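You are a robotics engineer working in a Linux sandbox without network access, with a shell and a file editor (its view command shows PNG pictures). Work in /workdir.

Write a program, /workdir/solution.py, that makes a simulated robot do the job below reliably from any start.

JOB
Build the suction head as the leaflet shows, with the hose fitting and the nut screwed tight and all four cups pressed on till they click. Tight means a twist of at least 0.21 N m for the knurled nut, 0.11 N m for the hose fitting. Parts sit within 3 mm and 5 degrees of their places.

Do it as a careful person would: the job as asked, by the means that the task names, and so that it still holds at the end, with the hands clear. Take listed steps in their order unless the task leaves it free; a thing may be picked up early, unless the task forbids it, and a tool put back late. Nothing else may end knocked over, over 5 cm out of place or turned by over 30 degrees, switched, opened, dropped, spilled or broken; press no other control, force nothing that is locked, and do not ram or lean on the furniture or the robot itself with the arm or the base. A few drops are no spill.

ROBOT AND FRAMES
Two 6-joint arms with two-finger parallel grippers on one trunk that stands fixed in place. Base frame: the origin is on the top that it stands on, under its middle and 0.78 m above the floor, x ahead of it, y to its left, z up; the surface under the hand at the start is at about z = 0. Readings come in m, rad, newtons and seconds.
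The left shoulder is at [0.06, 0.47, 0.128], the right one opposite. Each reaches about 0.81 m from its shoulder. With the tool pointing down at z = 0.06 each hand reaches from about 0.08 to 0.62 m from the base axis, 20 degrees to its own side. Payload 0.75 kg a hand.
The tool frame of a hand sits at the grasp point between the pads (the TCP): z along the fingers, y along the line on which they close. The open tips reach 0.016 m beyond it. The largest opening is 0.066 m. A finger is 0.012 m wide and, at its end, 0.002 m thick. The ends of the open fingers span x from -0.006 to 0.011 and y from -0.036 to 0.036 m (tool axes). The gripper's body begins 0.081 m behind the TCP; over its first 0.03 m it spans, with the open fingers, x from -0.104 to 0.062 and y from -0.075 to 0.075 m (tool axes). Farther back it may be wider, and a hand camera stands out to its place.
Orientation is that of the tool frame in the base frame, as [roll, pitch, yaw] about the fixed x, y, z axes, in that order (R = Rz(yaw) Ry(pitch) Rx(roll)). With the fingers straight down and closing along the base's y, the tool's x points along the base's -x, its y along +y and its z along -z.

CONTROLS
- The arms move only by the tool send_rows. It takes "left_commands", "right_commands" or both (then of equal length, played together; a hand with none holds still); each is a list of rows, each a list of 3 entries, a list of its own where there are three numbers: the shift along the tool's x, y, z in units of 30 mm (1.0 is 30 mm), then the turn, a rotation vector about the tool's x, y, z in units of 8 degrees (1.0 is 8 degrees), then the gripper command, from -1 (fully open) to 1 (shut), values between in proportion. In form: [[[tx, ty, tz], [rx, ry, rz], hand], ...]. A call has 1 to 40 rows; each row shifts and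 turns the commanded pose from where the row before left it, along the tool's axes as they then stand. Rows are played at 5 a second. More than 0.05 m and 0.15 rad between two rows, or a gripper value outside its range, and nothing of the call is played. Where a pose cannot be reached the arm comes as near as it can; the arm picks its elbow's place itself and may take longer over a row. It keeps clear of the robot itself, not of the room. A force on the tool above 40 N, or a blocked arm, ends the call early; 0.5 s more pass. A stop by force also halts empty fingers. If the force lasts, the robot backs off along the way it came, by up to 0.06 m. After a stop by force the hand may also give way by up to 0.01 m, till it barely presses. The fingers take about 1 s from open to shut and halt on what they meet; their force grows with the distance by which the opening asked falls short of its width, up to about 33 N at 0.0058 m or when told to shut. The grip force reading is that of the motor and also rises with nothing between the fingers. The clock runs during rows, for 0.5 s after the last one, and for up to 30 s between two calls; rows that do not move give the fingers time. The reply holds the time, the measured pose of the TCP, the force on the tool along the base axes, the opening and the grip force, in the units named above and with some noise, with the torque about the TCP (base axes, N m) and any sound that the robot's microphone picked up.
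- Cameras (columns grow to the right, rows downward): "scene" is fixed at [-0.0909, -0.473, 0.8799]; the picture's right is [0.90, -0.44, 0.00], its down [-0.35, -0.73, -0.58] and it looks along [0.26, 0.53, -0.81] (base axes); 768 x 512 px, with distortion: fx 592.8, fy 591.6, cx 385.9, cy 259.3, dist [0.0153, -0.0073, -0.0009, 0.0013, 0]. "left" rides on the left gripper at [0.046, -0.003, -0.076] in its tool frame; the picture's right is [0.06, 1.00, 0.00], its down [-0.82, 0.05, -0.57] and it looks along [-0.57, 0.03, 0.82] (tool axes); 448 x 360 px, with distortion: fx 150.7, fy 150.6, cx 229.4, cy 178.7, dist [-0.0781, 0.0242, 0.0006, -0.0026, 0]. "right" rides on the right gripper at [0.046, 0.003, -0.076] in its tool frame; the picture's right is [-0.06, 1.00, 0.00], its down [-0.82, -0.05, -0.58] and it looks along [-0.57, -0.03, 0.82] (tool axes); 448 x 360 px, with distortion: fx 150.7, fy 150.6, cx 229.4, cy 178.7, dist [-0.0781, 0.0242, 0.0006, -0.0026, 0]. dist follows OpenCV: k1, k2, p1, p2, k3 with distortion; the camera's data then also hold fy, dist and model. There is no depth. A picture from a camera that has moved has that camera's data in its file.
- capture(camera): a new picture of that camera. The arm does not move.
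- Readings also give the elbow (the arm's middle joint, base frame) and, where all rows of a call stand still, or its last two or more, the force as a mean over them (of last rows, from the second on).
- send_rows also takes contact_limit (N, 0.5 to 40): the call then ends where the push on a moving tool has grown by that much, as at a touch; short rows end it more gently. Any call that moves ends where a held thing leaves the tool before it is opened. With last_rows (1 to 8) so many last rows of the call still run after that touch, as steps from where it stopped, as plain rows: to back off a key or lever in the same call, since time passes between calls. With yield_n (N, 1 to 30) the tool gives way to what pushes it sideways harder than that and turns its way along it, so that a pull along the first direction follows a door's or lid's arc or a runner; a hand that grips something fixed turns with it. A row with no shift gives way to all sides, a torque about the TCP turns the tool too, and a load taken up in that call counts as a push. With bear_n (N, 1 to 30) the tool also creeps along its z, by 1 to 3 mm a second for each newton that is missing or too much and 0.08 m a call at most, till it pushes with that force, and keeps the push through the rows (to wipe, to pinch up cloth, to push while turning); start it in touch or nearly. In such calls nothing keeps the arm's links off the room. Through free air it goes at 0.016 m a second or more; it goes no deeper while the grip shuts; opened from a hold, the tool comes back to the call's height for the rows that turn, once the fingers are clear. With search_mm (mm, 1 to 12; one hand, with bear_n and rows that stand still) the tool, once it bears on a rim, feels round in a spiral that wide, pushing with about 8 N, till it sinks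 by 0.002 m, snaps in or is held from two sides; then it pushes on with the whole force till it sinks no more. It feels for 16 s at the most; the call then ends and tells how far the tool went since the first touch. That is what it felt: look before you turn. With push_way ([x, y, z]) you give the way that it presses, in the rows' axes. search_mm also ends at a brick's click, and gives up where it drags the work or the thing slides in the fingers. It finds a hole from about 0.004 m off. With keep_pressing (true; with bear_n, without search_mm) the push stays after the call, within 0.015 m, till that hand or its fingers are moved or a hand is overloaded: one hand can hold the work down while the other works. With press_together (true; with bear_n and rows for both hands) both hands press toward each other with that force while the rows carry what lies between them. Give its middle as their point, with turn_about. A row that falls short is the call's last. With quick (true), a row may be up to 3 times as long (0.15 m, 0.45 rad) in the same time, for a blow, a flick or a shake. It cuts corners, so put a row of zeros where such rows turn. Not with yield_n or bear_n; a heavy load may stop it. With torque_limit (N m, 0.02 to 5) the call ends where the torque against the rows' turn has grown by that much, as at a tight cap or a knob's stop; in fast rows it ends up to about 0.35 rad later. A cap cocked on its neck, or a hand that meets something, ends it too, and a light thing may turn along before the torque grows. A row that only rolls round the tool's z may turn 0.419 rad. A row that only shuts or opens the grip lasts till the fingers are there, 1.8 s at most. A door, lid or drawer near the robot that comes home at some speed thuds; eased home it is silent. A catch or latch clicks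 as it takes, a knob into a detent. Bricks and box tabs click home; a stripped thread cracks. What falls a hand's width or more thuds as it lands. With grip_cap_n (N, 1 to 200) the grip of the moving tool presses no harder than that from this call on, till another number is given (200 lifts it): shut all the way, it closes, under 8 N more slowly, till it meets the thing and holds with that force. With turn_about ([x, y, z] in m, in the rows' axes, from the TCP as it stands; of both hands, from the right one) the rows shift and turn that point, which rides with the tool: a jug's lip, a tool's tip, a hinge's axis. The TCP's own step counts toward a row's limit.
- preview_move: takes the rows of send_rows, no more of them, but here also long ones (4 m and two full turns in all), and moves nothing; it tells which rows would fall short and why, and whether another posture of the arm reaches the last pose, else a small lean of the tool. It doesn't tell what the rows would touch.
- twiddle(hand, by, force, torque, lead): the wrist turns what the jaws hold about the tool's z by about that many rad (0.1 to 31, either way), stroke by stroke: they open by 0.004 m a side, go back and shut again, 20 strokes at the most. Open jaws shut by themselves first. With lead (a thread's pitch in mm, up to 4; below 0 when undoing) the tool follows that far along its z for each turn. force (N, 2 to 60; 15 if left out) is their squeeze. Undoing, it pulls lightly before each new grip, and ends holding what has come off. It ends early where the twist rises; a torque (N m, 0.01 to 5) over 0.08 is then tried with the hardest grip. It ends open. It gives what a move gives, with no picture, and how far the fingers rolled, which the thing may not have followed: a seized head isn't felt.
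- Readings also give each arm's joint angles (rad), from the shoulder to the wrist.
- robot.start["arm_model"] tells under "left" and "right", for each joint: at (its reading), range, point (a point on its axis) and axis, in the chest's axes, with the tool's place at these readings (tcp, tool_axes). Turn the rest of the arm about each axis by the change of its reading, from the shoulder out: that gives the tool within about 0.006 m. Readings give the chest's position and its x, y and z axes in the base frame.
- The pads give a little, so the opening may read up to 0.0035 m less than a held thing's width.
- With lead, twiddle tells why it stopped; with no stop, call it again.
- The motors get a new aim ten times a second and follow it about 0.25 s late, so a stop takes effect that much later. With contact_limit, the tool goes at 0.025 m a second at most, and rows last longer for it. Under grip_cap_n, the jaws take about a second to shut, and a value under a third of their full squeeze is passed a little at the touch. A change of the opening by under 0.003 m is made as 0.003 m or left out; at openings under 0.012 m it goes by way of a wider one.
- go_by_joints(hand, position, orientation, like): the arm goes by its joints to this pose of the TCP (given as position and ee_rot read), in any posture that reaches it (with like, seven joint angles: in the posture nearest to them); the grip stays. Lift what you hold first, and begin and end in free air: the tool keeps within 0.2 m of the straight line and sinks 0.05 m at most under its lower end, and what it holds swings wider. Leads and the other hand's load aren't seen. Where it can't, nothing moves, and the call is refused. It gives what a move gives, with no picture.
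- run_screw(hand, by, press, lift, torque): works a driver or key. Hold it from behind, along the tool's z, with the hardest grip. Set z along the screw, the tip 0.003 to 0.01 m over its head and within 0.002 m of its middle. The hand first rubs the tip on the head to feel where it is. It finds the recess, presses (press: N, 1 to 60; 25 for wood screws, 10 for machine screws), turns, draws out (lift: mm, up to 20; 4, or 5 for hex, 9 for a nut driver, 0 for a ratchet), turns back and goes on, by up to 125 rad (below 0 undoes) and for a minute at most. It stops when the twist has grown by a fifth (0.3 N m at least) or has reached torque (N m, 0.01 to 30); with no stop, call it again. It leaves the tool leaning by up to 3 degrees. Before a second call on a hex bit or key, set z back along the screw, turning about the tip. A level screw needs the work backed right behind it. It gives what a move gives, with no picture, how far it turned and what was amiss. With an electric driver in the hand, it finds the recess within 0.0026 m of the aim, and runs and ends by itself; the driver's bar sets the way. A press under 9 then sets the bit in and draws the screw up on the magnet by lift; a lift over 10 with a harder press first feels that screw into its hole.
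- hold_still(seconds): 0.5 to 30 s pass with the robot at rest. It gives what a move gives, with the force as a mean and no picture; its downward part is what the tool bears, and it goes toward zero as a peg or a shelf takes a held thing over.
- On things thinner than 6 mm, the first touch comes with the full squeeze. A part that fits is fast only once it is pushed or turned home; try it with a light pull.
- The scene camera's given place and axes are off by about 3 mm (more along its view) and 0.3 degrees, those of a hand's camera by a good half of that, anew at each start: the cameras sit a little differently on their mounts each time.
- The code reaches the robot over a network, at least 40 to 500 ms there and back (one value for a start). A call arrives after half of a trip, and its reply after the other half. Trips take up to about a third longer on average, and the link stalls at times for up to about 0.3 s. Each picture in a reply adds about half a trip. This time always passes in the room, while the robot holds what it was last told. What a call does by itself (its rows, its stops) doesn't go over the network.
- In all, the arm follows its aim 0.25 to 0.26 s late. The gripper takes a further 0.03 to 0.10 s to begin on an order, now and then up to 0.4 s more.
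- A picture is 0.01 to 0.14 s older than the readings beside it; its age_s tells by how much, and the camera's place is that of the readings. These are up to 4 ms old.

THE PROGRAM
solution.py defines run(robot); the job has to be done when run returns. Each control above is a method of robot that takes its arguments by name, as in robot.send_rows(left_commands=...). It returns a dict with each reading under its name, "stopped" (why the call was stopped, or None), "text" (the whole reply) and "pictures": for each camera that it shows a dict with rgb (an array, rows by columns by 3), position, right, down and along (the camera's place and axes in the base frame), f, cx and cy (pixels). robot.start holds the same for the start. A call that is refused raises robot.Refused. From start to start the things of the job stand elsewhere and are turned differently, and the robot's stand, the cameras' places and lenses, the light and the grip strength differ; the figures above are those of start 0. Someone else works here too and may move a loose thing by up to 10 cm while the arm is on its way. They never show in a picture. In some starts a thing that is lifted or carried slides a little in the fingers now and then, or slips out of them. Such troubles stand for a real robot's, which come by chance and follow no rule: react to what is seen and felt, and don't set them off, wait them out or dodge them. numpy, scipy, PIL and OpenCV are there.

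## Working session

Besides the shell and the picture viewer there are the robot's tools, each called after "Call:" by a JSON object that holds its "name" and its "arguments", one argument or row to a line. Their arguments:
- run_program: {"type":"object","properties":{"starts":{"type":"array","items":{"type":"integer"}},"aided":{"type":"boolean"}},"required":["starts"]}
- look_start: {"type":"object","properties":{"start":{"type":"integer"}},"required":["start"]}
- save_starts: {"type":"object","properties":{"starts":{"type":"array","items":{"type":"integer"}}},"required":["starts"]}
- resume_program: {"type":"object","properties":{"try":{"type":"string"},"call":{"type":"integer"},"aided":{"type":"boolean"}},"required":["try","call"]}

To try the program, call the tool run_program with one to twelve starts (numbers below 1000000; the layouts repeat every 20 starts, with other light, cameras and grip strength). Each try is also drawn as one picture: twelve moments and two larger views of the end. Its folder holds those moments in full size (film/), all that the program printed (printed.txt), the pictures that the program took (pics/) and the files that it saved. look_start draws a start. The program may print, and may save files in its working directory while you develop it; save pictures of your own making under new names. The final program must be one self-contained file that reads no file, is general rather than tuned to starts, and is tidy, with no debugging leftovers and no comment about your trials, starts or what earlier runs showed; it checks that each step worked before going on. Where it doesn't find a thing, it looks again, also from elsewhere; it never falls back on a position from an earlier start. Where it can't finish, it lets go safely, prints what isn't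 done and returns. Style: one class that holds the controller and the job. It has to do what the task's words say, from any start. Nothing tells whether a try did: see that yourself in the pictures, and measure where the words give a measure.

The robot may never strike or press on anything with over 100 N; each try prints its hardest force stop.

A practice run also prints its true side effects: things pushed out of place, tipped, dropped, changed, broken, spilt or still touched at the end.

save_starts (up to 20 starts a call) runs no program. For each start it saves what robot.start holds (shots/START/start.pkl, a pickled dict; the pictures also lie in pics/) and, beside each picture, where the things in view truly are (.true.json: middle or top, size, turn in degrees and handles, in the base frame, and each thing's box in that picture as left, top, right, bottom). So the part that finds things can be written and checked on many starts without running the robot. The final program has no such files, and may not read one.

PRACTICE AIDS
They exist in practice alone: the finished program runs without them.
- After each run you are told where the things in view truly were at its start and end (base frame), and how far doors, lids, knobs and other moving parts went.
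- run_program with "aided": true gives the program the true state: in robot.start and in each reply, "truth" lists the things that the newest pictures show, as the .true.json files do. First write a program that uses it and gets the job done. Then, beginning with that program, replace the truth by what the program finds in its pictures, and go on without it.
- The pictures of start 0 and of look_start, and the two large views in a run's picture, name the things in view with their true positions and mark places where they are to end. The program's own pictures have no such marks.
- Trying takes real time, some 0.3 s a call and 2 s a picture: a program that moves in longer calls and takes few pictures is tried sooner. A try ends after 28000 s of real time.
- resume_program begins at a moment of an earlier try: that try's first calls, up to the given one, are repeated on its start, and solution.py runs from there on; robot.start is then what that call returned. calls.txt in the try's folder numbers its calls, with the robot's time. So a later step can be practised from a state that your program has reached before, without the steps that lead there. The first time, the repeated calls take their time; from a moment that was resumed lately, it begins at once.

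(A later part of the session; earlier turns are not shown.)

```bash
cd /workdir; cat src/a_head.py src/b_core.py
```

```text
"""Builds the suction head of the leaflet with a two-armed robot.

One Kalman filter holds the errors of both arms, the camera mounts and the poses of all
things, and is updated by fitting the things' edges to each picture. A sampling planner picks
grasps that keep clear of the rest. Each step is checked by sight or by feel, and tried again
where it failed.
"""
from types import SimpleNamespace

import cv2
import numpy as np
from scipy.spatial import ConvexHull
from scipy.spatial.transform import Rotation

MM, DEG = 1e-3, np.pi / 180
EX, EY, EZ = np.eye(3)
DOWN = np.diag([-1.0, 1.0, -1.0])
OPEN = 66 * MM


class Record(SimpleNamespace):
    __eq__, __ne__, __hash__ = object.__eq__, object.__ne__, object.__hash__


# ---------------------------------------------------------------- geometry

def rot(vector):
    return cv2.Rodrigues(np.asarray(vector, float))[0]


def rotvec(R):
    return Rotation.from_matrix(R).as_rotvec()


def pose(R=np.eye(3), p=(0, 0, 0)):
    T = np.eye(4)
    T[:3, :3], T[:3, 3] = R, p
    return T


def inv(T):
    return pose(T[:3, :3].T, -T[:3, :3].T @ T[:3, 3])


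def apply(T, points):
    return points @ np.swapaxes(T[..., :3, :3], -1, -2) + (T[..., None, :3, 3] if T.ndim > 2 else T[:3, 3])


def shifted(T, offset):
    return pose(T[:3, :3], T[:3, 3] + offset)


def moved(T, step):
    """T turned about its own origin and shifted, by a rotation vector and an offset."""
    return pose(rot(step[:3]) @ T[:3, :3], T[:3, 3] + step[3:])


def step_to(goal, T):
    return np.r_[rotvec(goal[:3, :3] @ T[:3, :3].T), goal[:3, 3] - T[:3, 3]]


def norm(v):
    return np.linalg.norm(v, axis=-1)


def unit(v):
    return v / (norm(v)[..., None] + 1e-12)


def angle(a, b):
    return np.arccos(np.clip(unit(a) @ unit(b), -1, 1))


def swing(a, b):
    """The shortest rotation that takes direction a to direction b."""
    return rot(unit(np.cross(a, b)) * angle(a, b))


def skew(v):
    return np.array([[0, -v[2], v[1]], [v[2], 0, -v[0]], [-v[1], v[0], 0]])


def spread(turn, shift):
    """Standard deviations of a pose from degrees and millimetres, each one number or three."""
    return np.r_[np.ones(3) * turn * DEG, np.ones(3) * shift * MM]


def turns(axis, angles):
    """Rotation matrices about the y (1) or z (2) axis."""
    R = np.zeros(np.shape(angles) + (3, 3))
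    i, j = (axis + 1) % 3, (axis + 2) % 3
    R[..., axis, axis] = 1
    R[..., i, i] = R[..., j, j] = np.cos(angles)
    R[..., j, i], R[..., i, j] = np.sin(angles), -np.sin(angles)
    return R


# ---------------------------------------------------------------- shapes (given in mm)

def convex(points):
    points = np.array(points, float) * MM
    planes = np.unique(ConvexHull(points).equations.round(7), axis=0)
    return Record(points=points, planes=planes)


def slab(xs, ys, zs):
    return convex([(x, y, z) for x in xs for y in ys for z in zs])


def drum(r0, z0, r1, z1, x=0, sides=20):
    a = (np.arange(sides) + 0.5) * 2 * np.pi / sides
    return convex(np.vstack([np.c_[x + r * np.cos(a), r * np.sin(a), z + 0 * a] for r, z in ((r0, z0), (r1, z1))]))


def line(a, b, count):
    """Edge samples: rows of a point and a tangent."""
    a, b = np.array(a) * MM, np.array(b) * MM
    return np.c_[np.linspace(a, b, 2 * count + 1)[1::2], np.tile(unit(b - a), (count, 1))]


def ring(x, y, z, r, count=14):
    a = np.arange(count) * 2 * np.pi / count
    return np.c_[np.c_[x + r * np.cos(a), y + r * np.sin(a), z + 0 * a] * MM, -np.sin(a), np.cos(a), 0 * a]


def rim(xs, ys, zs, pitch):
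    """The top edges of a slab; the last column is the height of the side below them."""
    corners = [(xs[0], ys[0]), (xs[1], ys[0]), (xs[1], ys[1]), (xs[0], ys[1])]
    rows = np.vstack([line((*a, zs[1]), (*b, zs[1]), int(norm(np.subtract(a, b)) / pitch))
                      for a, b in zip(corners, corners[1:] + corners[:1])])
    return np.c_[rows, np.full(len(rows), (zs[1] - zs[0]) * MM)]


def shape(pieces, edges=(), **more):
    points = np.vstack([piece.points for piece in pieces])
    edges = np.vstack([np.pad(e, ((0, 0), (0, 7 - e.shape[1]))) for e in edges] + [np.zeros((0, 7))])
    underside = (edges[:, :3] - edges[:, 6:] * EZ)[edges[:, 6] > 0]
    skin = np.vstack([points[::1 + len(points) // 100], underside[::4], underside[::8] * [1, 0, 1]])
    return Record(pieces=pieces, edges=edges, skin=skin, low=points.min(0), high=points.max(0), **more)


def turned(profile, pieces=(), edges=(), coloured=slice(None), **more):
    """A round part from (radius, height, radius, height) sections; rests are the tilts at which it can lie."""
    drums = [drum(*section) for section in profile]
    rings = [ring(0, 0, z, r, int(2.5 * r)) for r, z in np.unique(np.reshape(profile, (-1, 2)), axis=0)]
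    return shape(drums + list(pieces), rings + list(edges), profile=np.array(profile, float),
                 coloured=shape(drums[coloured] or drums), tinted=len(drums[coloured]) > 0, **more)


def ridges(prism):
    """The edges of an upright prism."""
    low, high = np.split(prism.points / MM, 2)
    return [line(a, b, 5) for starts, ends in ((low, np.roll(low, 1, 0)), (high, np.roll(high, 1, 0)), (low, high))
            for a, b in zip(starts, ends)]


BORES, PORT = (-84, -44, 44, 84), 122
BOARD = (-130, 130), (-330, 330), (0, 6)
RACK = (-84, -56), (125, 291), (6, 23)
BLOCK = (-108, 138), (-28, 28), (-32, 0)
GASKET = (-102, 102), (-23, 23), (0, 3)
PLATE = (-102, 102), (-22, 22), (0, 8)
RAILS = [slab((43, 107), (y - 3, y + 3), (6, 14)) for y in (-188, -62, 62, 188)]
HEXAGON = drum(12.7, 7, 12.7, 21.7, sides=6)
SHAPES = dict(
    board=shape([slab(*BOARD[:2], (-12, 6)), slab(*RACK)] + RAILS,
                [rim(*BOARD, 8), rim(*RACK, 5)] + [ring(-70, 208 + y, 23, 6.1) for y in (-67.5, -22.5, 22.5, 67.5)]),
    block=shape([slab(*BLOCK), drum(4, 0, 4, 29, sides=8), drum(2.5, 0, 2.5, 7, -22, 8), drum(2.5, 0, 2.5, 7, 22, 8)],
                [rim(*BLOCK, 4)] + [ring(x, 0, 0, 6.3) for x in BORES + (PORT,)]),
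    gasket=shape([slab(*GASKET)], [rim(*GASKET, 4)] + [ring(x, 0, 3, 6.2) for x in BORES] + [ring(0, 0, 3, 4.6)]),
    plate=shape([slab(*PLATE)], [rim(*PLATE, 4)] + [ring(x, 0, 8, 5.4) for x in BORES] + [ring(0, 0, 8, 4.7)]),
    stem=turned([(5.8, 0, 5.8, 16), (9.3, 16, 9.3, 21), (4.9, 21, 4.9, 46), (3.7, 46, 3.7, 56)], rests=(0, 92)),
    cup=turned([(8.7, 0, 8.7, 11), (8.7, 11, 13.2, 15), (13.2, 15, 10.2, 18.5), (10.2, 18.5, 15, 26)], rests=(0, 73, 180)),
    nut=turned([(14.7, 0, 14.7, 20)], [], [ring(0, 0, z, 4, 12) for z in (0, 20)], slice(0), rests=(0, 24, 90)),
    fitting=turned([(5.6, 0, 5.6, 7), (8, 22, 8, 30), (9, 30, 9, 33)], [HEXAGON], ridges(HEXAGON), slice(2, 3),
                   rests=(0, 55, 90, 180)),
    # What stands behind the board (the leaflet on its stand, and stock), in the board's frame.
    backdrop=shape([convex([(x, y, z) for x, z in ((132, 0), (335, 0), (335, 270), (264, 270)) for y in (-25, 425)]),
                    slab((185, 265), (-115, -15), (0, 70)), slab((250, 450), (-520, -200), (0, 115))]),
    trunk=shape([drum(58, 0, 58, 60, sides=12), drum(24, 60, 24, 420, sides=12)]),
    foot=shape([drum(105, 0, 105, 12, sides=12), drum(70, 12, 70, 170, sides=12)]))

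# One finger with the jaws shut, and the gripper's body, in the tool frame.
FINGER = [[(9.8, 0, 16.3), (0, 0, 15.6), (9.8, 2, 16.3), (0, 2, 15.6), (19.5, 26, -36.5), (21, 5.3, -38),
           (-25.4, 6.9, -53.4), (-20, 26, -50)],
          [(x, y, z) for x in (-19, 24) for y, z in ((6, -39), (31, -38), (36, -50), (36, -76), (8, -76))]]
FINGER_EDGES = [((9.75, 0.06, 16.41), (0.03, -0.25, 15.38), 4), ((-1.2, 0.1, 11.9), (-22.9, 6.1, -46.5), 20),
                ((10.2, 1.4, 13.8), (14.6, 13, -10.1), 14)]
BODY = (-104, 62), (-75, 75), (-135, -81)
WRIST = shape([slab(*BODY), slab((-35, 35), (-35, 35), (-230, -135))])


def jaws(gap):
    """The two fingers at an opening."""
    def side(points, sign):
        return (np.array(points) + [0, gap / MM / 2, 0]) * [1, sign, 1]
    return shape([convex(side(piece, s)) for piece in FINGER for s in (-1, 1)],
                 [line(side(a, s), side(b, s), n) for a, b, n in FINGER_EDGES for s in (-1, 1)])


def hand_points(gap):
    """Points on the fingers and on the gripper's body, for checks of clearance."""
    wedge, root = np.array(FINGER[0], float), np.array(FINGER[1], float)
    ribs = [np.linspace(wedge[a], wedge[b], 7) for a, b in ((0, 5), (1, 6), (2, 4), (3, 7))]
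    finger = np.vstack(ribs + [(ribs[0] + ribs[1]) / 2, (ribs[2] + ribs[3]) / 2, root]) + [0, gap / MM / 2, 0]
    body = [(x, y, z) for x in np.linspace(*BODY[0], 7) for y in np.linspace(*BODY[1], 7) for z in BODY[2]
            if z == BODY[2][1] or x in BODY[0] or y in BODY[1]]
    return (np.vstack([finger, finger * [1, -1, 1], body]) + [0, 0, 2]) * MM


def distance(form, points, reach=30 * MM):
    """Distance of points from a shape; beyond reach it is only a lower bound."""
    result = np.maximum(form.low - points, points - form.high).max(-1)
    near = result < reach
    if near.any():
        close = points[near]
        result[near] = np.min([(close @ p.planes[:, :3].T + p.planes[:, 3]).max(1) for p in form.pieces], 0)
    return result


def hides(form, eye, points, margin):
    """Which points the shape, grown by a margin, hides from the eye."""
    hidden = np.zeros(len(points), bool)
    rays = points - eye
    middle = (form.low + form.high) / 2 - eye
    near = norm(np.cross(unit(rays), middle)) < norm(form.high - form.low) / 2 + 2 * MM
    for piece in form.pieces if near.any() else ():
        slope = rays[near] @ piece.planes[:, :3].T + 1e-12
        t = (margin - piece.planes[:, 3] - piece.planes[:, :3] @ eye) / slope
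        enter, leave = np.where(slope < 0, t, 0).max(1), np.where(slope > 0, t, 9).min(1)
        hidden[near] |= (enter < leave) & (enter < 1 - (2.5 * abs(margin) + MM) / norm(rays[near]))
    return hidden


def outline(form, eye):
    """The edges of a round part that an eye sees: points, normals across the view, and on which side its colour is."""
    side = unit(np.cross(EZ, eye))
    flanks = [line(s * r0 * side + z0 * EZ, s * r1 * side + z1 * EZ, int(np.ceil((z1 - z0) / 2.5)))
              for r0, z0, r1, z1 in form.profile for s in (-1, 1)]
    edges = np.vstack([form.edges[:, :6]] + flanks)
    edges = edges[~hides(form, eye, edges[:, :3], -0.15 * MM)]
    points, normals = edges[:, :3], np.cross(edges[:, 3:], unit(edges[:, :3] - eye))
    beside = np.vstack([points + s * 0.7 * MM * unit(normals) for s in (-1, 1)])
    inner, outer = np.split(hides(form.coloured, eye, 3 * beside - 2 * eye, 0) * form.tinted, 2)
    return points, normals, inner.astype(float) - outer


# ---------------------------------------------------------------- pictures

def project(lens, points):
    depth = np.maximum(points[..., 2], 2 * MM)
    x, y = np.clip(points[..., 0] / depth, -4, 4), np.clip(points[..., 1] / depth, -4, 4)
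    k1, k2, p1, p2, k3 = lens.dist
    r2 = x * x + y * y
    gain = 1 + r2 * (k1 + r2 * (k2 + r2 * k3))
    return np.stack([lens.fx * (x * gain + 2 * p1 * x * y + p2 * (r2 + 2 * x * x)) + lens.cx,
                     lens.fy * (y * gain + p1 * (r2 + 2 * y * y) + 2 * p2 * x * y) + lens.cy], -1)


def sight_lines(lens, pixels):
    K = np.array([[lens.fx, 0, lens.cx], [0, lens.fy, lens.cy], [0, 0, 1]])
    flat = cv2.undistortPoints(np.array(pixels, float).reshape(-1, 1, 2), K, lens.dist)[:, 0]
    return np.c_[flat, np.ones(len(flat))]


def sample(image, pixels, how=cv2.INTER_LINEAR):
    """The image at a two-dimensional array of pixel positions; zero outside."""
    return cv2.remap(image, pixels.astype(np.float32), None, how)


def within(mask, pixels):
    return sample(mask.view(np.uint8), pixels[None], cv2.INTER_NEAREST)[0] > 0 if len(pixels) else np.zeros(0, bool)


def silhouette(view, hulls, grow=0):
    """The mask of convex bodies, each given by its corners in the camera's frame."""
    mask = np.zeros(view.image.shape[:2], np.uint8)
    for points in hulls:
        if points[:, 2].min() > 5 * MM:
            corners = np.round(project(view.lens, points) * 8).astype(np.int32)
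            cv2.fillConvexPoly(mask, cv2.convexHull(corners), 1, shift=3)
    return cv2.dilate(mask, np.ones((2 * grow + 1,) * 2)) > 0


def blur(image, sigma):
    return cv2.GaussianBlur(image, (0, 0), sigma)


def ramp(value, zero, one):
    return np.clip((value - zero) / (one - zero), 0, 1)


def edge_maps(image):
    """How clearly each pixel is an edge across each of eight directions."""
    smooth = blur(np.sqrt(image + 0.01), 0.8).reshape(*image.shape[:2], -1)
    gx, gy = (cv2.Sobel(smooth, -1, a, 1 - a).reshape(smooth.shape) / 8 for a in (1, 0))
    xx, xy, yy = (np.einsum('ijk,ijk->ij', a, b) for a, b in ((gx, gx), (gx, gy), (gy, gy)))
    power = xx + yy + 1e-9
    maps = []
    for a in np.arange(8) * np.pi / 8:
        c, s = np.float32(np.cos(a)), np.float32(np.sin(a))
        share = np.square((xx * c * c + 2 * xy * c * s + yy * s * s) / power)
        maps.append(share * share * power / (power + np.float32(0.025 ** 2)))
    return maps


def edge_field(image, colour):
    """For each pixel: the doubled direction of its edge, whatever the contrast, and the fall of a colour."""
    smooth = np.log(blur(image, 0.7) + 0.05)
    gx, gy = (cv2.Sobel(smooth, -1, a, 1 - a) / 8 for a in (1, 0))
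    xx, xy, yy = ((a * b).sum(2) for a, b in ((gx, gx), (gx, gy), (gy, gy)))
    level = cv2.dilate(xx + yy, np.ones((3, 3))) + np.float32(0.05 ** 2)
    return np.dstack([(xx - yy) / level, 2 * xy / level] + [cv2.Sobel(colour, -1, a, 1 - a) / -3 for a in (1, 0)])


def nearest_edges(image, pixels, normals, reach):
    """Offset and strength of the best edge along each normal, within reach pixels."""
    steps = np.arange(-reach - 1, reach + 1.01, 0.5)
    along = pixels[:, None] + steps[None, :, None] * normals[:, None]
    sideways = (normals[:, ::-1] * [1, -1])[:, None]
    profile = sum(sample(image, along + k * sideways, cv2.INTER_CUBIC) for k in (-0.8, 0, 0.8)) / 3
    change = profile[:, :-2] - profile[:, 2:]
    slope = norm(change)
    middle = slope[:, 1:-1]
    merit = ((middle >= slope[:, :-2]) & (middle > slope[:, 2:])) * middle / (middle + 0.04)
    merit = merit * np.exp(-0.5 * (steps[2:-2] / reach) ** 2)
    best, rows = merit.argmax(1) + 1, np.arange(len(pixels))
    before, peak, after = (slope[rows, best + k] for k in (-1, 0, 1))
    found = merit.max(1) > 0
    offset = steps[best + 1] + 0.25 * (before - after) / np.minimum(before - 2 * peak + after, -1e-9)
    return np.where(found, offset, 0), peak * found


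# ---------------------------------------------------------------- arm kinematics

def forward(arm, q):
    """Tool pose, joint axes and points on them, for joint angles (also for many at once)."""
    R1 = turns(2, q[..., 0])
    R3 = R1 @ turns(1, q[..., 1] + q[..., 2])
    R4 = R3 @ turns(2, q[..., 3])
    R = R4 @ turns(1, q[..., 4]) @ turns(2, q[..., 5])
    elbow = arm.shoulder + (R1 @ turns(1, q[..., 1] + arm.bend))[..., 2] * arm.lengths[0]
< truncated lines 343-444 >
...self.scene = self.make_camera('scene', None, np.eye(4), spread(0.35, 3.5))
        self.add('trunk', None, np.eye(4))
        for arm in self.arms:
            self.add('foot', None, pose(p=arm.shoulder * [1, 1, 0]))
        self.sounds = []
        self.board_top = BOARD[2][1] * MM
        self.slabs = [self.add(kind, None, pose(p=-EZ), np.zeros(6)) for kind in ('board', 'block', 'gasket', 'plate')]
        self.board, self.block, self.gasket, self.plate = self.slabs
        self.backdrop = self.add('backdrop', self.board, np.eye(4))
        self.parts = [self.add(kind, None, pose(p=-EZ)) for kind in ['fitting', 'nut'] + 4 * ['stem', 'cup']]
        self.fitting, self.nut = self.parts[:2]
        self.stems, self.cups = self.parts[2::2], self.parts[3::2]
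        self.surveyed = self.block_ready = False
        self.read(robot.start)

    # ------------------------------------------------------------ the model of the room

    def new_states(self, sigma):
        start = len(self.x)
        self.x, self.P = np.r_[self.x, 0 * sigma], np.pad(self.P, (0, len(sigma)))
        self.P[start:, start:] = np.diag(sigma ** 2)
        return slice(start, len(self.x))

    def make_arm(self, name):
        start = self.robot.start
        model, real = start['arm_model'][name], [0, 1, 3, 4, 5, 6]
        points, axes, at = (np.array(model[key])[real] for key in ('point', 'axis', 'at'))
        upper, fore, hand = points[2] - points[1], points[4] - points[2], model['tcp'] - points[4]
        signs = np.sign([axes[0, 2], 1, 1, axes[3] @ fore, 1, axes[5] @ hand])
        arm = Record(kind='arm', name=name, parent=None, signs=signs, shoulder=points[1] + start['chest position'],
                     lengths=norm(np.array([upper, fore, hand])), q=at * signs,
                     bend=np.arctan2(upper @ np.cross(axes[1], EZ), upper[2]) - at[1],
                     limits=np.sort(np.array(model['range'])[real] * signs[:, None]),
                     errors=self.new_states(ARM_ERRORS), slot=self.new_states(ARM_DRIFT),
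                     synced=False, parked=False, offset=np.zeros(6), gap=OPEN, asked=OPEN, held=None)
        arm.base = arm.command = self.tool_reading(start, name)
        arm.camera = self.make_camera(name, arm, inv(arm.base), spread(0.25, 1.8))
        arm.fingers = Record(kind='fingers', parent=arm, base=np.eye(4), slot=None, shape=jaws(OPEN))
        return arm

    def make_camera(self, name, parent, to_parent, sigma):
        picture = self.robot.start['pictures'][name]
        R = Rotation.from_matrix(np.array([picture[key] for key in ('right', 'down', 'along')]).T).as_matrix()
        lens = Record(fx=picture['f'], fy=picture['fy'], cx=picture['cx'], cy=picture['cy'],
                      dist=np.array(picture['dist'], float))
        return Record(kind='camera', name=name, parent=parent, base=to_parent @ pose(R, picture['position']),
                      slot=self.new_states(sigma), lens=lens, wood=WOOD, checks=0)

    def add(self, kind, parent, base, sigma=None):
        """A new thing, at a pose in its parent's frame; without sigma it is fixed there."""
        thing = Record(kind=kind, shape=SHAPES[kind], parent=parent, base=base, lost=base[2, 3] < 0,
                       slot=None if sigma is None else self.new_states(sigma), how=KINDS.get(kind),
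                       aim=None, seat=None, fast=False, turned=0.0, misses=[])
        self.things.append(thing)
        return thing

    def put(self, thing, parent, base, sigma):
        """Forgets where a thing was, and gives it a pose in its parent's frame."""
        thing.parent, thing.base, thing.lost = parent, base, False
        self.x[thing.slot] = self.P[thing.slot] = self.P[:, thing.slot] = 0
        self.loosen(thing, sigma)

    def lose(self, thing):
        thing.misses.append(self.where(thing))
        thing.parent, thing.base, thing.lost, thing.seat = None, pose(p=-EZ), True, None

    def loosen(self, thing, sigma):
        self.P[thing.slot, thing.slot] += np.diag(sigma ** 2)

    def hand_over(self, thing, parent, sigma=spread(0.5, 0.7)):
        """From now on the thing moves with another parent; what is known of its pose is kept."""
        (T, G), (above, G_above) = self.frame(thing), self.frame(parent)
        thing.parent, thing.base = parent, inv(above) @ T
        if thing.slot is not None:
            F = np.eye(len(self.x))
            F[thing.slot] = np.linalg.solve(self.twists(above[:3, :3], T[:3, 3]), G - G_above)
            self.P, self.x[thing.slot] = F @ self.P @ F.T, 0
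            self.loosen(thing, sigma)

    @staticmethod
    def twists(R, origin):
        return np.block([[R, np.zeros((3, 3))], [skew(origin) @ R, R]])

    def true_tool(self, arm, q, reading):
        dq = joint_errors(arm, q) @ self.x[arm.errors]
        return moved(forward(arm, q + dq)[0] @ inv(forward(arm, q)[0]) @ reading, self.x[arm.slot])

    def where(self, node):
        if node is None:
            return np.eye(4)
        if node.kind == 'arm':
            return self.true_tool(node, node.q, node.base)
        return self.where(node.parent) @ (node.base if node.slot is None else moved(node.base, self.x[node.slot]))

    def frame(self, node):
        """A node's pose in the base frame, and the twist by which each state moves it."""
        if node is None:
            return np.eye(4), np.zeros((6, len(self.x)))
        above, G = self.frame(node.parent)
        if node.kind == 'arm':
            T, (_, axes, points) = self.where(node), forward(node, node.q)
            G[:, node.errors] = np.c_[axes, np.cross(points, axes)].T @ joint_errors(node, node.q)
        else:
            T = above @ (node.base if node.slot is None else moved(node.base, self.x[node.slot]))
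        if node.slot is not None:
            G[:, node.slot] = self.twists(above[:3, :3], T[:3, 3])
        return T, G

    def between(self, a, b):
        """The pose of b in the frame of a."""
        return inv(self.where(a)) @ self.where(b)

    @staticmethod
    def tool_reading(reply, name):
        return pose(Rotation.from_euler('xyz', reply[name + '_ee_rot']).as_matrix(), reply[name + '_position'])

    def read(self, reply):
        """Takes over the readings. What the model of an arm leaves unexplained fades as the arm moves."""
        for arm in self.arms:
            reading = self.tool_reading(reply, arm.name)
            step = step_to(reading, arm.base)
            keep = np.exp(-norm(step[:3]) / 1.0 - norm(step[3:]) / 0.25)
            self.x[arm.slot] *= keep
            self.P[arm.slot] *= keep
            self.P[:, arm.slot] *= keep
            self.loosen(arm, ARM_DRIFT * np.sqrt(1 - keep ** 2))
            arm.base, arm.q = reading, np.delete(reply[arm.name + '_joint angles'], 2) * arm.signs
            exact = inverse(arm, reading)
            if abs(exact - arm.q).max() < 0.02:
                arm.q = exact
            if reply[arm.name + '_finger_gap'] != arm.gap:
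                arm.gap = reply[arm.name + '_finger_gap']
                arm.fingers.shape = jaws(arm.gap)
        self.sounds.append(reply.get('heard', ''))
        return reply

    # ------------------------------------------------------------ fitting the model to pictures

    def snap(self, camera):
        reply = self.robot.capture(camera=camera.name)
        self.sounds.append(reply.get('heard', ''))
        return self.make_view(camera, reply['pictures'][camera.name]['rgb'])

    def make_view(self, camera, rgb):
        """A picture, with masks of what is free of the arms, and clear of the fingers too."""
        view = Record(camera=camera, lens=camera.lens, image=rgb.astype(np.float32) / 255, maps={}, wood=None,
                      free=np.zeros(rgb.shape[:2], bool))
        view.free[5:-5 if camera.parent is None else -30, 5:-5] = True
        back = inv(self.where(camera))
        for arm in self.arms:
            if arm is not camera.parent:
                _, _, joints = forward(arm, arm.q)
                cube = slab(*[(-36, 36)] * 3).points
                hulls = [np.vstack([cube + a, cube + b]) for a, b in zip(joints[1:3], joints[2:4])]
                hulls += [apply(self.where(arm), piece.points) for piece in arm.fingers.shape.pieces + WRIST.pieces]
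                view.free &= ~silhouette(view, [apply(back, points) for points in hulls], 2)
        view.clear = view.free
        if camera.parent is not None:
            to_camera = self.between(camera, camera.parent)
            fingers = [apply(to_camera, piece.points) for piece in camera.parent.fingers.shape.pieces]
            view.clear = view.free & ~silhouette(view, fingers, 2)
        return view

    def visible(self, view, thing, points):
        """Which of a thing's points (in the base frame) the camera sees."""
        C = self.where(view.camera)
        local = apply(inv(C), points)
        seen = within(view.clear, project(view.lens, local)) & (local[:, 2] > 15 * MM)
        for other in self.things:
            if seen.any() and other is not thing:
                back = inv(self.where(other))
                seen[seen] = ~hides(other.shape, apply(back, C[:3, 3]), apply(back, points[seen]), 0.4 * MM)
        return seen

    def edges_of(self, view, thing):
        """The edges that a thing should show: points and tangents in its own frame."""
        T, edges = self.where(thing), thing.shape.edges
        to_camera = inv(self.where(view.camera)) @ T
        eye = inv(to_camera)[:3, 3]
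        top = project(view.lens, apply(to_camera, edges[:, :3]))
        below = project(view.lens, apply(to_camera, edges[:, :3] - edges[:, 6:] * EZ))
        ahead = project(view.lens, apply(to_camera, edges[:, :3] + 0.1 * MM * edges[:, 3:6]))
        side = abs(((below - top) * unit(ahead - top)[:, ::-1] * [1, -1]).sum(1))
        facing = (np.cross(edges[:, 3:6], EZ) * (eye - edges[:, :3])).sum(1) > 0
        edges = edges[~(facing & (side > 0.6) & (side < 3.5)), :6]
        if thing.kind != 'fingers':
            edges = edges[~hides(thing.shape, eye, edges[:, :3], -0.2 * MM)]
        return edges[self.visible(view, thing, apply(T, edges[:, :3]))]

    def linearise(self, view, thing, edges):
        """Pixels and normals of edges, their motion by a twist of the thing, and that twist by the states."""
        (C, G_camera), (T, G) = self.frame(view.camera), self.frame(thing)
        points, tangents = apply(T, edges[:, :3]), edges[:, 3:6] @ T[:3, :3].T
        pixels = project(view.lens, apply(inv(C), points))
        by_shift = np.stack([project(view.lens, apply(inv(C), points + 1e-5 * e)) - pixels for e in np.eye(3)], -1) / 1e-5
        normals = unit(np.einsum('nij,nj->ni', by_shift, tangents))[:, ::-1] * [1, -1]
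        flow = np.concatenate([np.cross((points - T[:3, 3])[:, None], by_shift), by_shift], -1)
        return pixels, normals, flow, np.linalg.solve(self.twists(np.eye(3), T[:3, 3]), G - G_camera)

    def close_in(self, view, models, S):
        """Searches at random for the twists that put the edges near edges of the picture."""
        if 'edges' not in view.maps:
            view.maps['edges'] = edge_maps(view.image)
        flow = np.vstack([np.pad(m[2], ((0, 0), (0, 0), (6 * k, len(S) - 6 * k - 6))) for k, m in enumerate(models)])
        pixels, normals = (np.vstack([m[k] for m in models]) for k in (0, 1))
        some = slice(None, None, 1 + len(pixels) // 250)
        values, vectors = np.linalg.eigh(S)
        root = vectors * np.sqrt(np.maximum(values, 0))
        flow, pixels, normals = flow[some] @ root, pixels[some], normals[some]
        modes = np.linalg.svd(np.einsum('ni,nij->nj', normals, flow), full_matrices=False)[2][:8]
        flow = (flow @ modes.T).astype(np.float32)
        band = np.round(np.arctan2(normals[:, 1], normals[:, 0]) * 8 / np.pi).astype(int) % 8
        height, width = view.free.shape
        chance = np.random.default_rng(0)
        mean, cover = np.zeros(len(modes)), np.eye(len(modes))
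        for sigma, count in ((4, 2000), (4, 600), (2.5, 600), (2.5, 400), (1.3, 400), (1.3, 400), (1.3, 300)):
            if sigma not in view.maps:
                view.maps[sigma] = np.vstack([blur(m * view.clear, sigma) for m in view.maps['edges']])
            tries = chance.multivariate_normal(mean, cover, count).astype(np.float32)
            at = np.clip(pixels + np.moveaxis(flow @ tries.T, 2, 0), 0, [width - 1, height - 1])
            at[..., 1] += band * height
            merit = sample(view.maps[sigma], at, cv2.INTER_NEAREST).mean(1) - 0.002 * (tries ** 2).sum(1)
            best = tries[np.argsort(-merit)[:30]]
            mean, cover = best[:8].mean(0), 1.2 * np.cov(best.T) + 0.02 ** 2 * np.eye(len(modes))
        return root @ modes.T @ mean

    def fit(self, view, things, commit=True):
        """Fits things to a picture. Gives, for each, the number of edge points in view and the share that match."""
        start = self.x.copy()
        scores = [(0, 0.0)] * len(things)
        for reach in (None, 3.5, 2.5, 2, 1.5, 1.5):
            if reach in (None, 3.5, 2):
                edges = [self.edges_of(view, thing) for thing in things]
                shown = [k for k in range(len(things)) if len(edges[k]) >= 8]
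                if not shown:
                    self.x = start
                    return scores
            models = [self.linearise(view, things[k], edges[k]) for k in shown]
            Z = np.vstack([m[3] for m in models])
            S = Z @ self.P @ Z.T + np.diag(np.tile(spread(0.06, 0.12), len(shown)) ** 2)
            J = np.vstack([np.pad(np.einsum('ni,nij->nj', m[1], m[2]), ((0, 0), (6 * k, len(S) - 6 * k - 6)))
                           for k, m in enumerate(models)])
            if reach is None:
                if np.percentile(np.einsum('ni,ij,nj->n', J, S, J), 70) > 1.5 ** 2:
                    self.x = start + self.P @ Z.T @ np.linalg.solve(S, self.close_in(view, models, S))
                continue
            offset, strength = np.hstack([nearest_edges(view.image, m[0], m[1], reach) for m in models])
            y = Z @ (self.x - start)
            target = offset + J @ y
            for _ in range(4):
                weight = ramp(strength, 0.012, 0.05) / (1 + ((target - J @ y) * 4 / reach) ** 2) ** 2 / 0.4 ** 2
                A = J.T @ (weight[:, None] * J)
                pull = np.linalg.solve(np.eye(len(S)) + A @ S, J.T @ (weight * target))
                y = S @ pull
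            self.x = start + self.P @ Z.T @ pull
        matched = np.split(ramp(strength, 0.012, 0.05) * (abs(target - J @ y) < 0.6),
                           np.cumsum([len(m[0]) for m in models])[:-1])
        for k, match in zip(shown, matched):
            scores[k] = (len(match), float(match.mean()))
        if commit:
            gain = self.P @ Z.T
            self.P = self.P - gain @ np.linalg.solve(np.eye(len(S)) + A @ S, A) @ gain.T
            self.P = (self.P + self.P.T) / 2
        return scores
```

```bash
cd /workdir; sed -n 336,380p src/a_head.py; sed -n 1,66p src/b_core.py
```

```text
def forward(arm, q):
    """Tool pose, joint axes and points on them, for joint angles (also for many at once)."""
    R1 = turns(2, q[..., 0])
    R3 = R1 @ turns(1, q[..., 1] + q[..., 2])
    R4 = R3 @ turns(2, q[..., 3])
    R = R4 @ turns(1, q[..., 4]) @ turns(2, q[..., 5])
    elbow = arm.shoulder + (R1 @ turns(1, q[..., 1] + arm.bend))[..., 2] * arm.lengths[0]
    wrist = elbow + R3[..., 2] * arm.lengths[1]
    T = np.zeros(q.shape[:-1] + (4, 4))
    T[..., :3, :3], T[..., :3, 3], T[..., 3, 3] = R, wrist + R[..., 2] * arm.lengths[2], 1
    axes = np.stack([R1[..., 2], R1[..., 1], R1[..., 1], R3[..., 2], R4[..., 1], R[..., 2]], -2)
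    shoulder = arm.shoulder + 0 * elbow
    return T, axes, np.stack([shoulder, shoulder, elbow, wrist, wrist, wrist], -2)


def inverse(arm, T):
    """Joint angles with the elbow up and the wrist bent down; not a number where out of reach."""
    upper, fore, hand = arm.lengths
    w = T[..., :3, 3] - hand * T[..., :3, 2] - arm.shoulder
    span = np.where(norm(w) < upper + fore, norm(w), np.nan)
    q1 = np.arctan2(w[..., 1], w[..., 0])
    lean = np.arctan2(norm(w[..., :2]), w[..., 2])
    q2 = lean - np.arccos(np.clip((upper ** 2 + span ** 2 - fore ** 2) / (2 * upper * span), -1, 1)) - arm.bend
    q23 = lean + np.arccos(np.clip((fore ** 2 + span ** 2 - upper ** 2) / (2 * fore * span), -1, 1))
    R = np.swapaxes(turns(2, q1) @ turns(1, q23), -1, -2) @ T[..., :3, :3]
    return np.stack([q1, q2, q23 - q2, np.arctan2(R[..., 1, 2], R[..., 0, 2]), np.arccos(np.clip(R[..., 2, 2], -1, 1)),
                     np.arctan2(R[..., 2, 1], -R[..., 2, 0])], -1)


def gravity(arm, q):
    """Rough torques of the arm's own weight about its joints."""
    T, axes, points = forward(arm, q)
    masses = ((1, 0.8, 0.35 * points[1] + 0.65 * points[2]), (2, 0.32, 0.67 * points[2] + 0.33 * points[3]),
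              (3, 0.41, 0.17 * points[2] + 0.83 * points[3]), (5, 0.77, apply(T, np.array([-10, 0, -100]) * MM)))
    torque = np.zeros(6)
    for last, mass, centre in masses:
        lever = centre - points[:last + 1]
        torque[:last + 1] += 9.81 * mass * (axes[:last + 1, 1] * lever[:, 0] - axes[:last + 1, 0] * lever[:, 1])
    return torque


def joint_errors(arm, q):
    """The matrix that takes an arm's error terms (offsets, sag, slack) to errors of its joints."""
    torque = gravity(arm, q)
    return np.hstack([np.eye(6), np.diag(torque)[:, 1:5], np.diag(np.tanh(torque / 0.03))[:, 3:]])


# Colours, from the logarithms of red to green, of brightness and of blue to green, each beside the board's wood.
LIKENESS = dict(
    board=lambda red, light, blue: ramp(light, -0.5, -0.25) * ramp(abs(blue), 0.09, 0.04),
    block=lambda red, light, blue: ramp(light, -0.45, -0.1) * ramp(blue, 0.05, 0.15) * ramp(abs(red + 0.1), 0.4, 0.25),
    gasket=lambda red, light, blue: ramp(red, 0.25, 0.6) * ramp(blue, -0.55, -0.35),
    plate=lambda red, light, blue: ramp(red, -0.4, -0.8) * ramp(blue, 0.35, 0.55),
    stem=lambda red, light, blue: ramp(blue - 0.15 * light, -0.12, -0.6) * ramp(red + 0.2 * blue, 0.15, 0.05),
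    cup=lambda red, light, blue: ramp(red, -0.25, -0.7) * ramp(blue, 0.5, 0.35),
    nut=lambda red, light, blue: ramp(light - cv2.blur(light, (61, 61)), -0.3, -0.7) * ramp(abs(red + 0.1), 0.45, 0.3),
    fitting=lambda red, light, blue: ramp(red + 0.2 * blue + 0.05 * light, 0.1, 0.35))
WOOD, WOOD_ON_TABLE = np.float32([0.1, -0.55, -0.2]), np.float32([0.065, 0.55, -0.09])
ARM_ERRORS = np.r_[0.012, 0.015, 0.02, 0.035, 0.035, 0.035, 0.003, 0.005, 0.015, 0.015, 0.003, 0.003, 0.003]
ARM_DRIFT = spread(0.15, 0.6)
DESCENT = np.r_[0, 0, 0, -4 * MM * EZ]
SOFTNESS = np.array([0, 2.7, 1.75, 0, 0, 0]) * 1e-3
FRICTION, STRAIGHT_WRIST = 3.5, 0.3
SURVEY = ((0.19, 0.26, 0.17, 0, 0), (0.30, 0.24, 0.17, -15, 10), (0.26, 0.06, 0.16, -35, 10), (0.19, 0.05, 0.15, -10, -5),
          (0.24, 0.17, 0.12, -90, 15))
PAD, FINGERTIP = np.array([3, 0, 12]) * MM, np.array([5, 0, 18.3]) * MM
TILTS = np.arange(-60, 61, 5) * DEG


def handling(height, gaps, opening, squeeze, seat=0, entry=0, slack=3.5, start=0, pitch=0, twist=0):
    """How a kind of thing is held and mounted (mm, N, N m).

    Its seat is a height on the block. It meets the block at entry above that, its thread catches at start, and it may
    be let go at slack above where it comes to rest.
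    """
    return Record(height=height * MM, gaps=np.array(gaps) * MM, opening=opening * MM, squeeze=squeeze, seat=seat * MM,
                  entry=entry * MM, slack=slack * MM, start=start * MM, pitch=pitch * MM, twist=twist)


KINDS = dict(
    block=handling(-22, (51, 59), 66, 200),
    fitting=handling(17, (18, 27), 40, 200, -7.5, 7.5, 2, start=4.5, pitch=1.5, twist=0.19),
    gasket=handling(-1.5, (42, 49), 60, 14, 0, 29),
    stem=handling(33, (6, 12), 28, 200, -13, 16, 8),
    plate=handling(-1, (40, 47), 58, 200, 8, 35),
    nut=handling(12, (25, 32), 44, 200, 16, 13, 3, start=7, pitch=1.25, twist=0.32),
    cup=handling(16, (14, 32), 44, 15, 34, 9, 4.5))
AROUND = np.vstack([np.zeros(3), np.eye(3), -np.eye(3)]) * 15 * MM


def tint(image, sigma=0.6):
    logs = np.log(blur(image, sigma) + 0.03)
    return logs - logs[..., 1:2] * np.float32([1, 0, 1])


def likeness(image, wood, kind):
    """For each pixel, from 0 to 1, how much its colour is that of a kind of thing."""
    return LIKENESS[kind](*np.moveaxis(tint(image) - wood, 2, 0)).astype(np.float32)


class SuctionHeadJob:
    """The controller and the job. A step that fails raises RuntimeError and is tried again."""

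    def __init__(self, robot):
        self.robot = robot
        self.x, self.P = np.zeros(0), np.zeros((0, 0))
        self.things = []
        self.arms = [self.make_arm(name) for name in ('left', 'right')]
        self.scene = self.make_camera('scene', None, np.eye(4), spread(0.35, 3.5))
        self.add('trunk', None, np.eye(4))
        for arm in self.arms:
```

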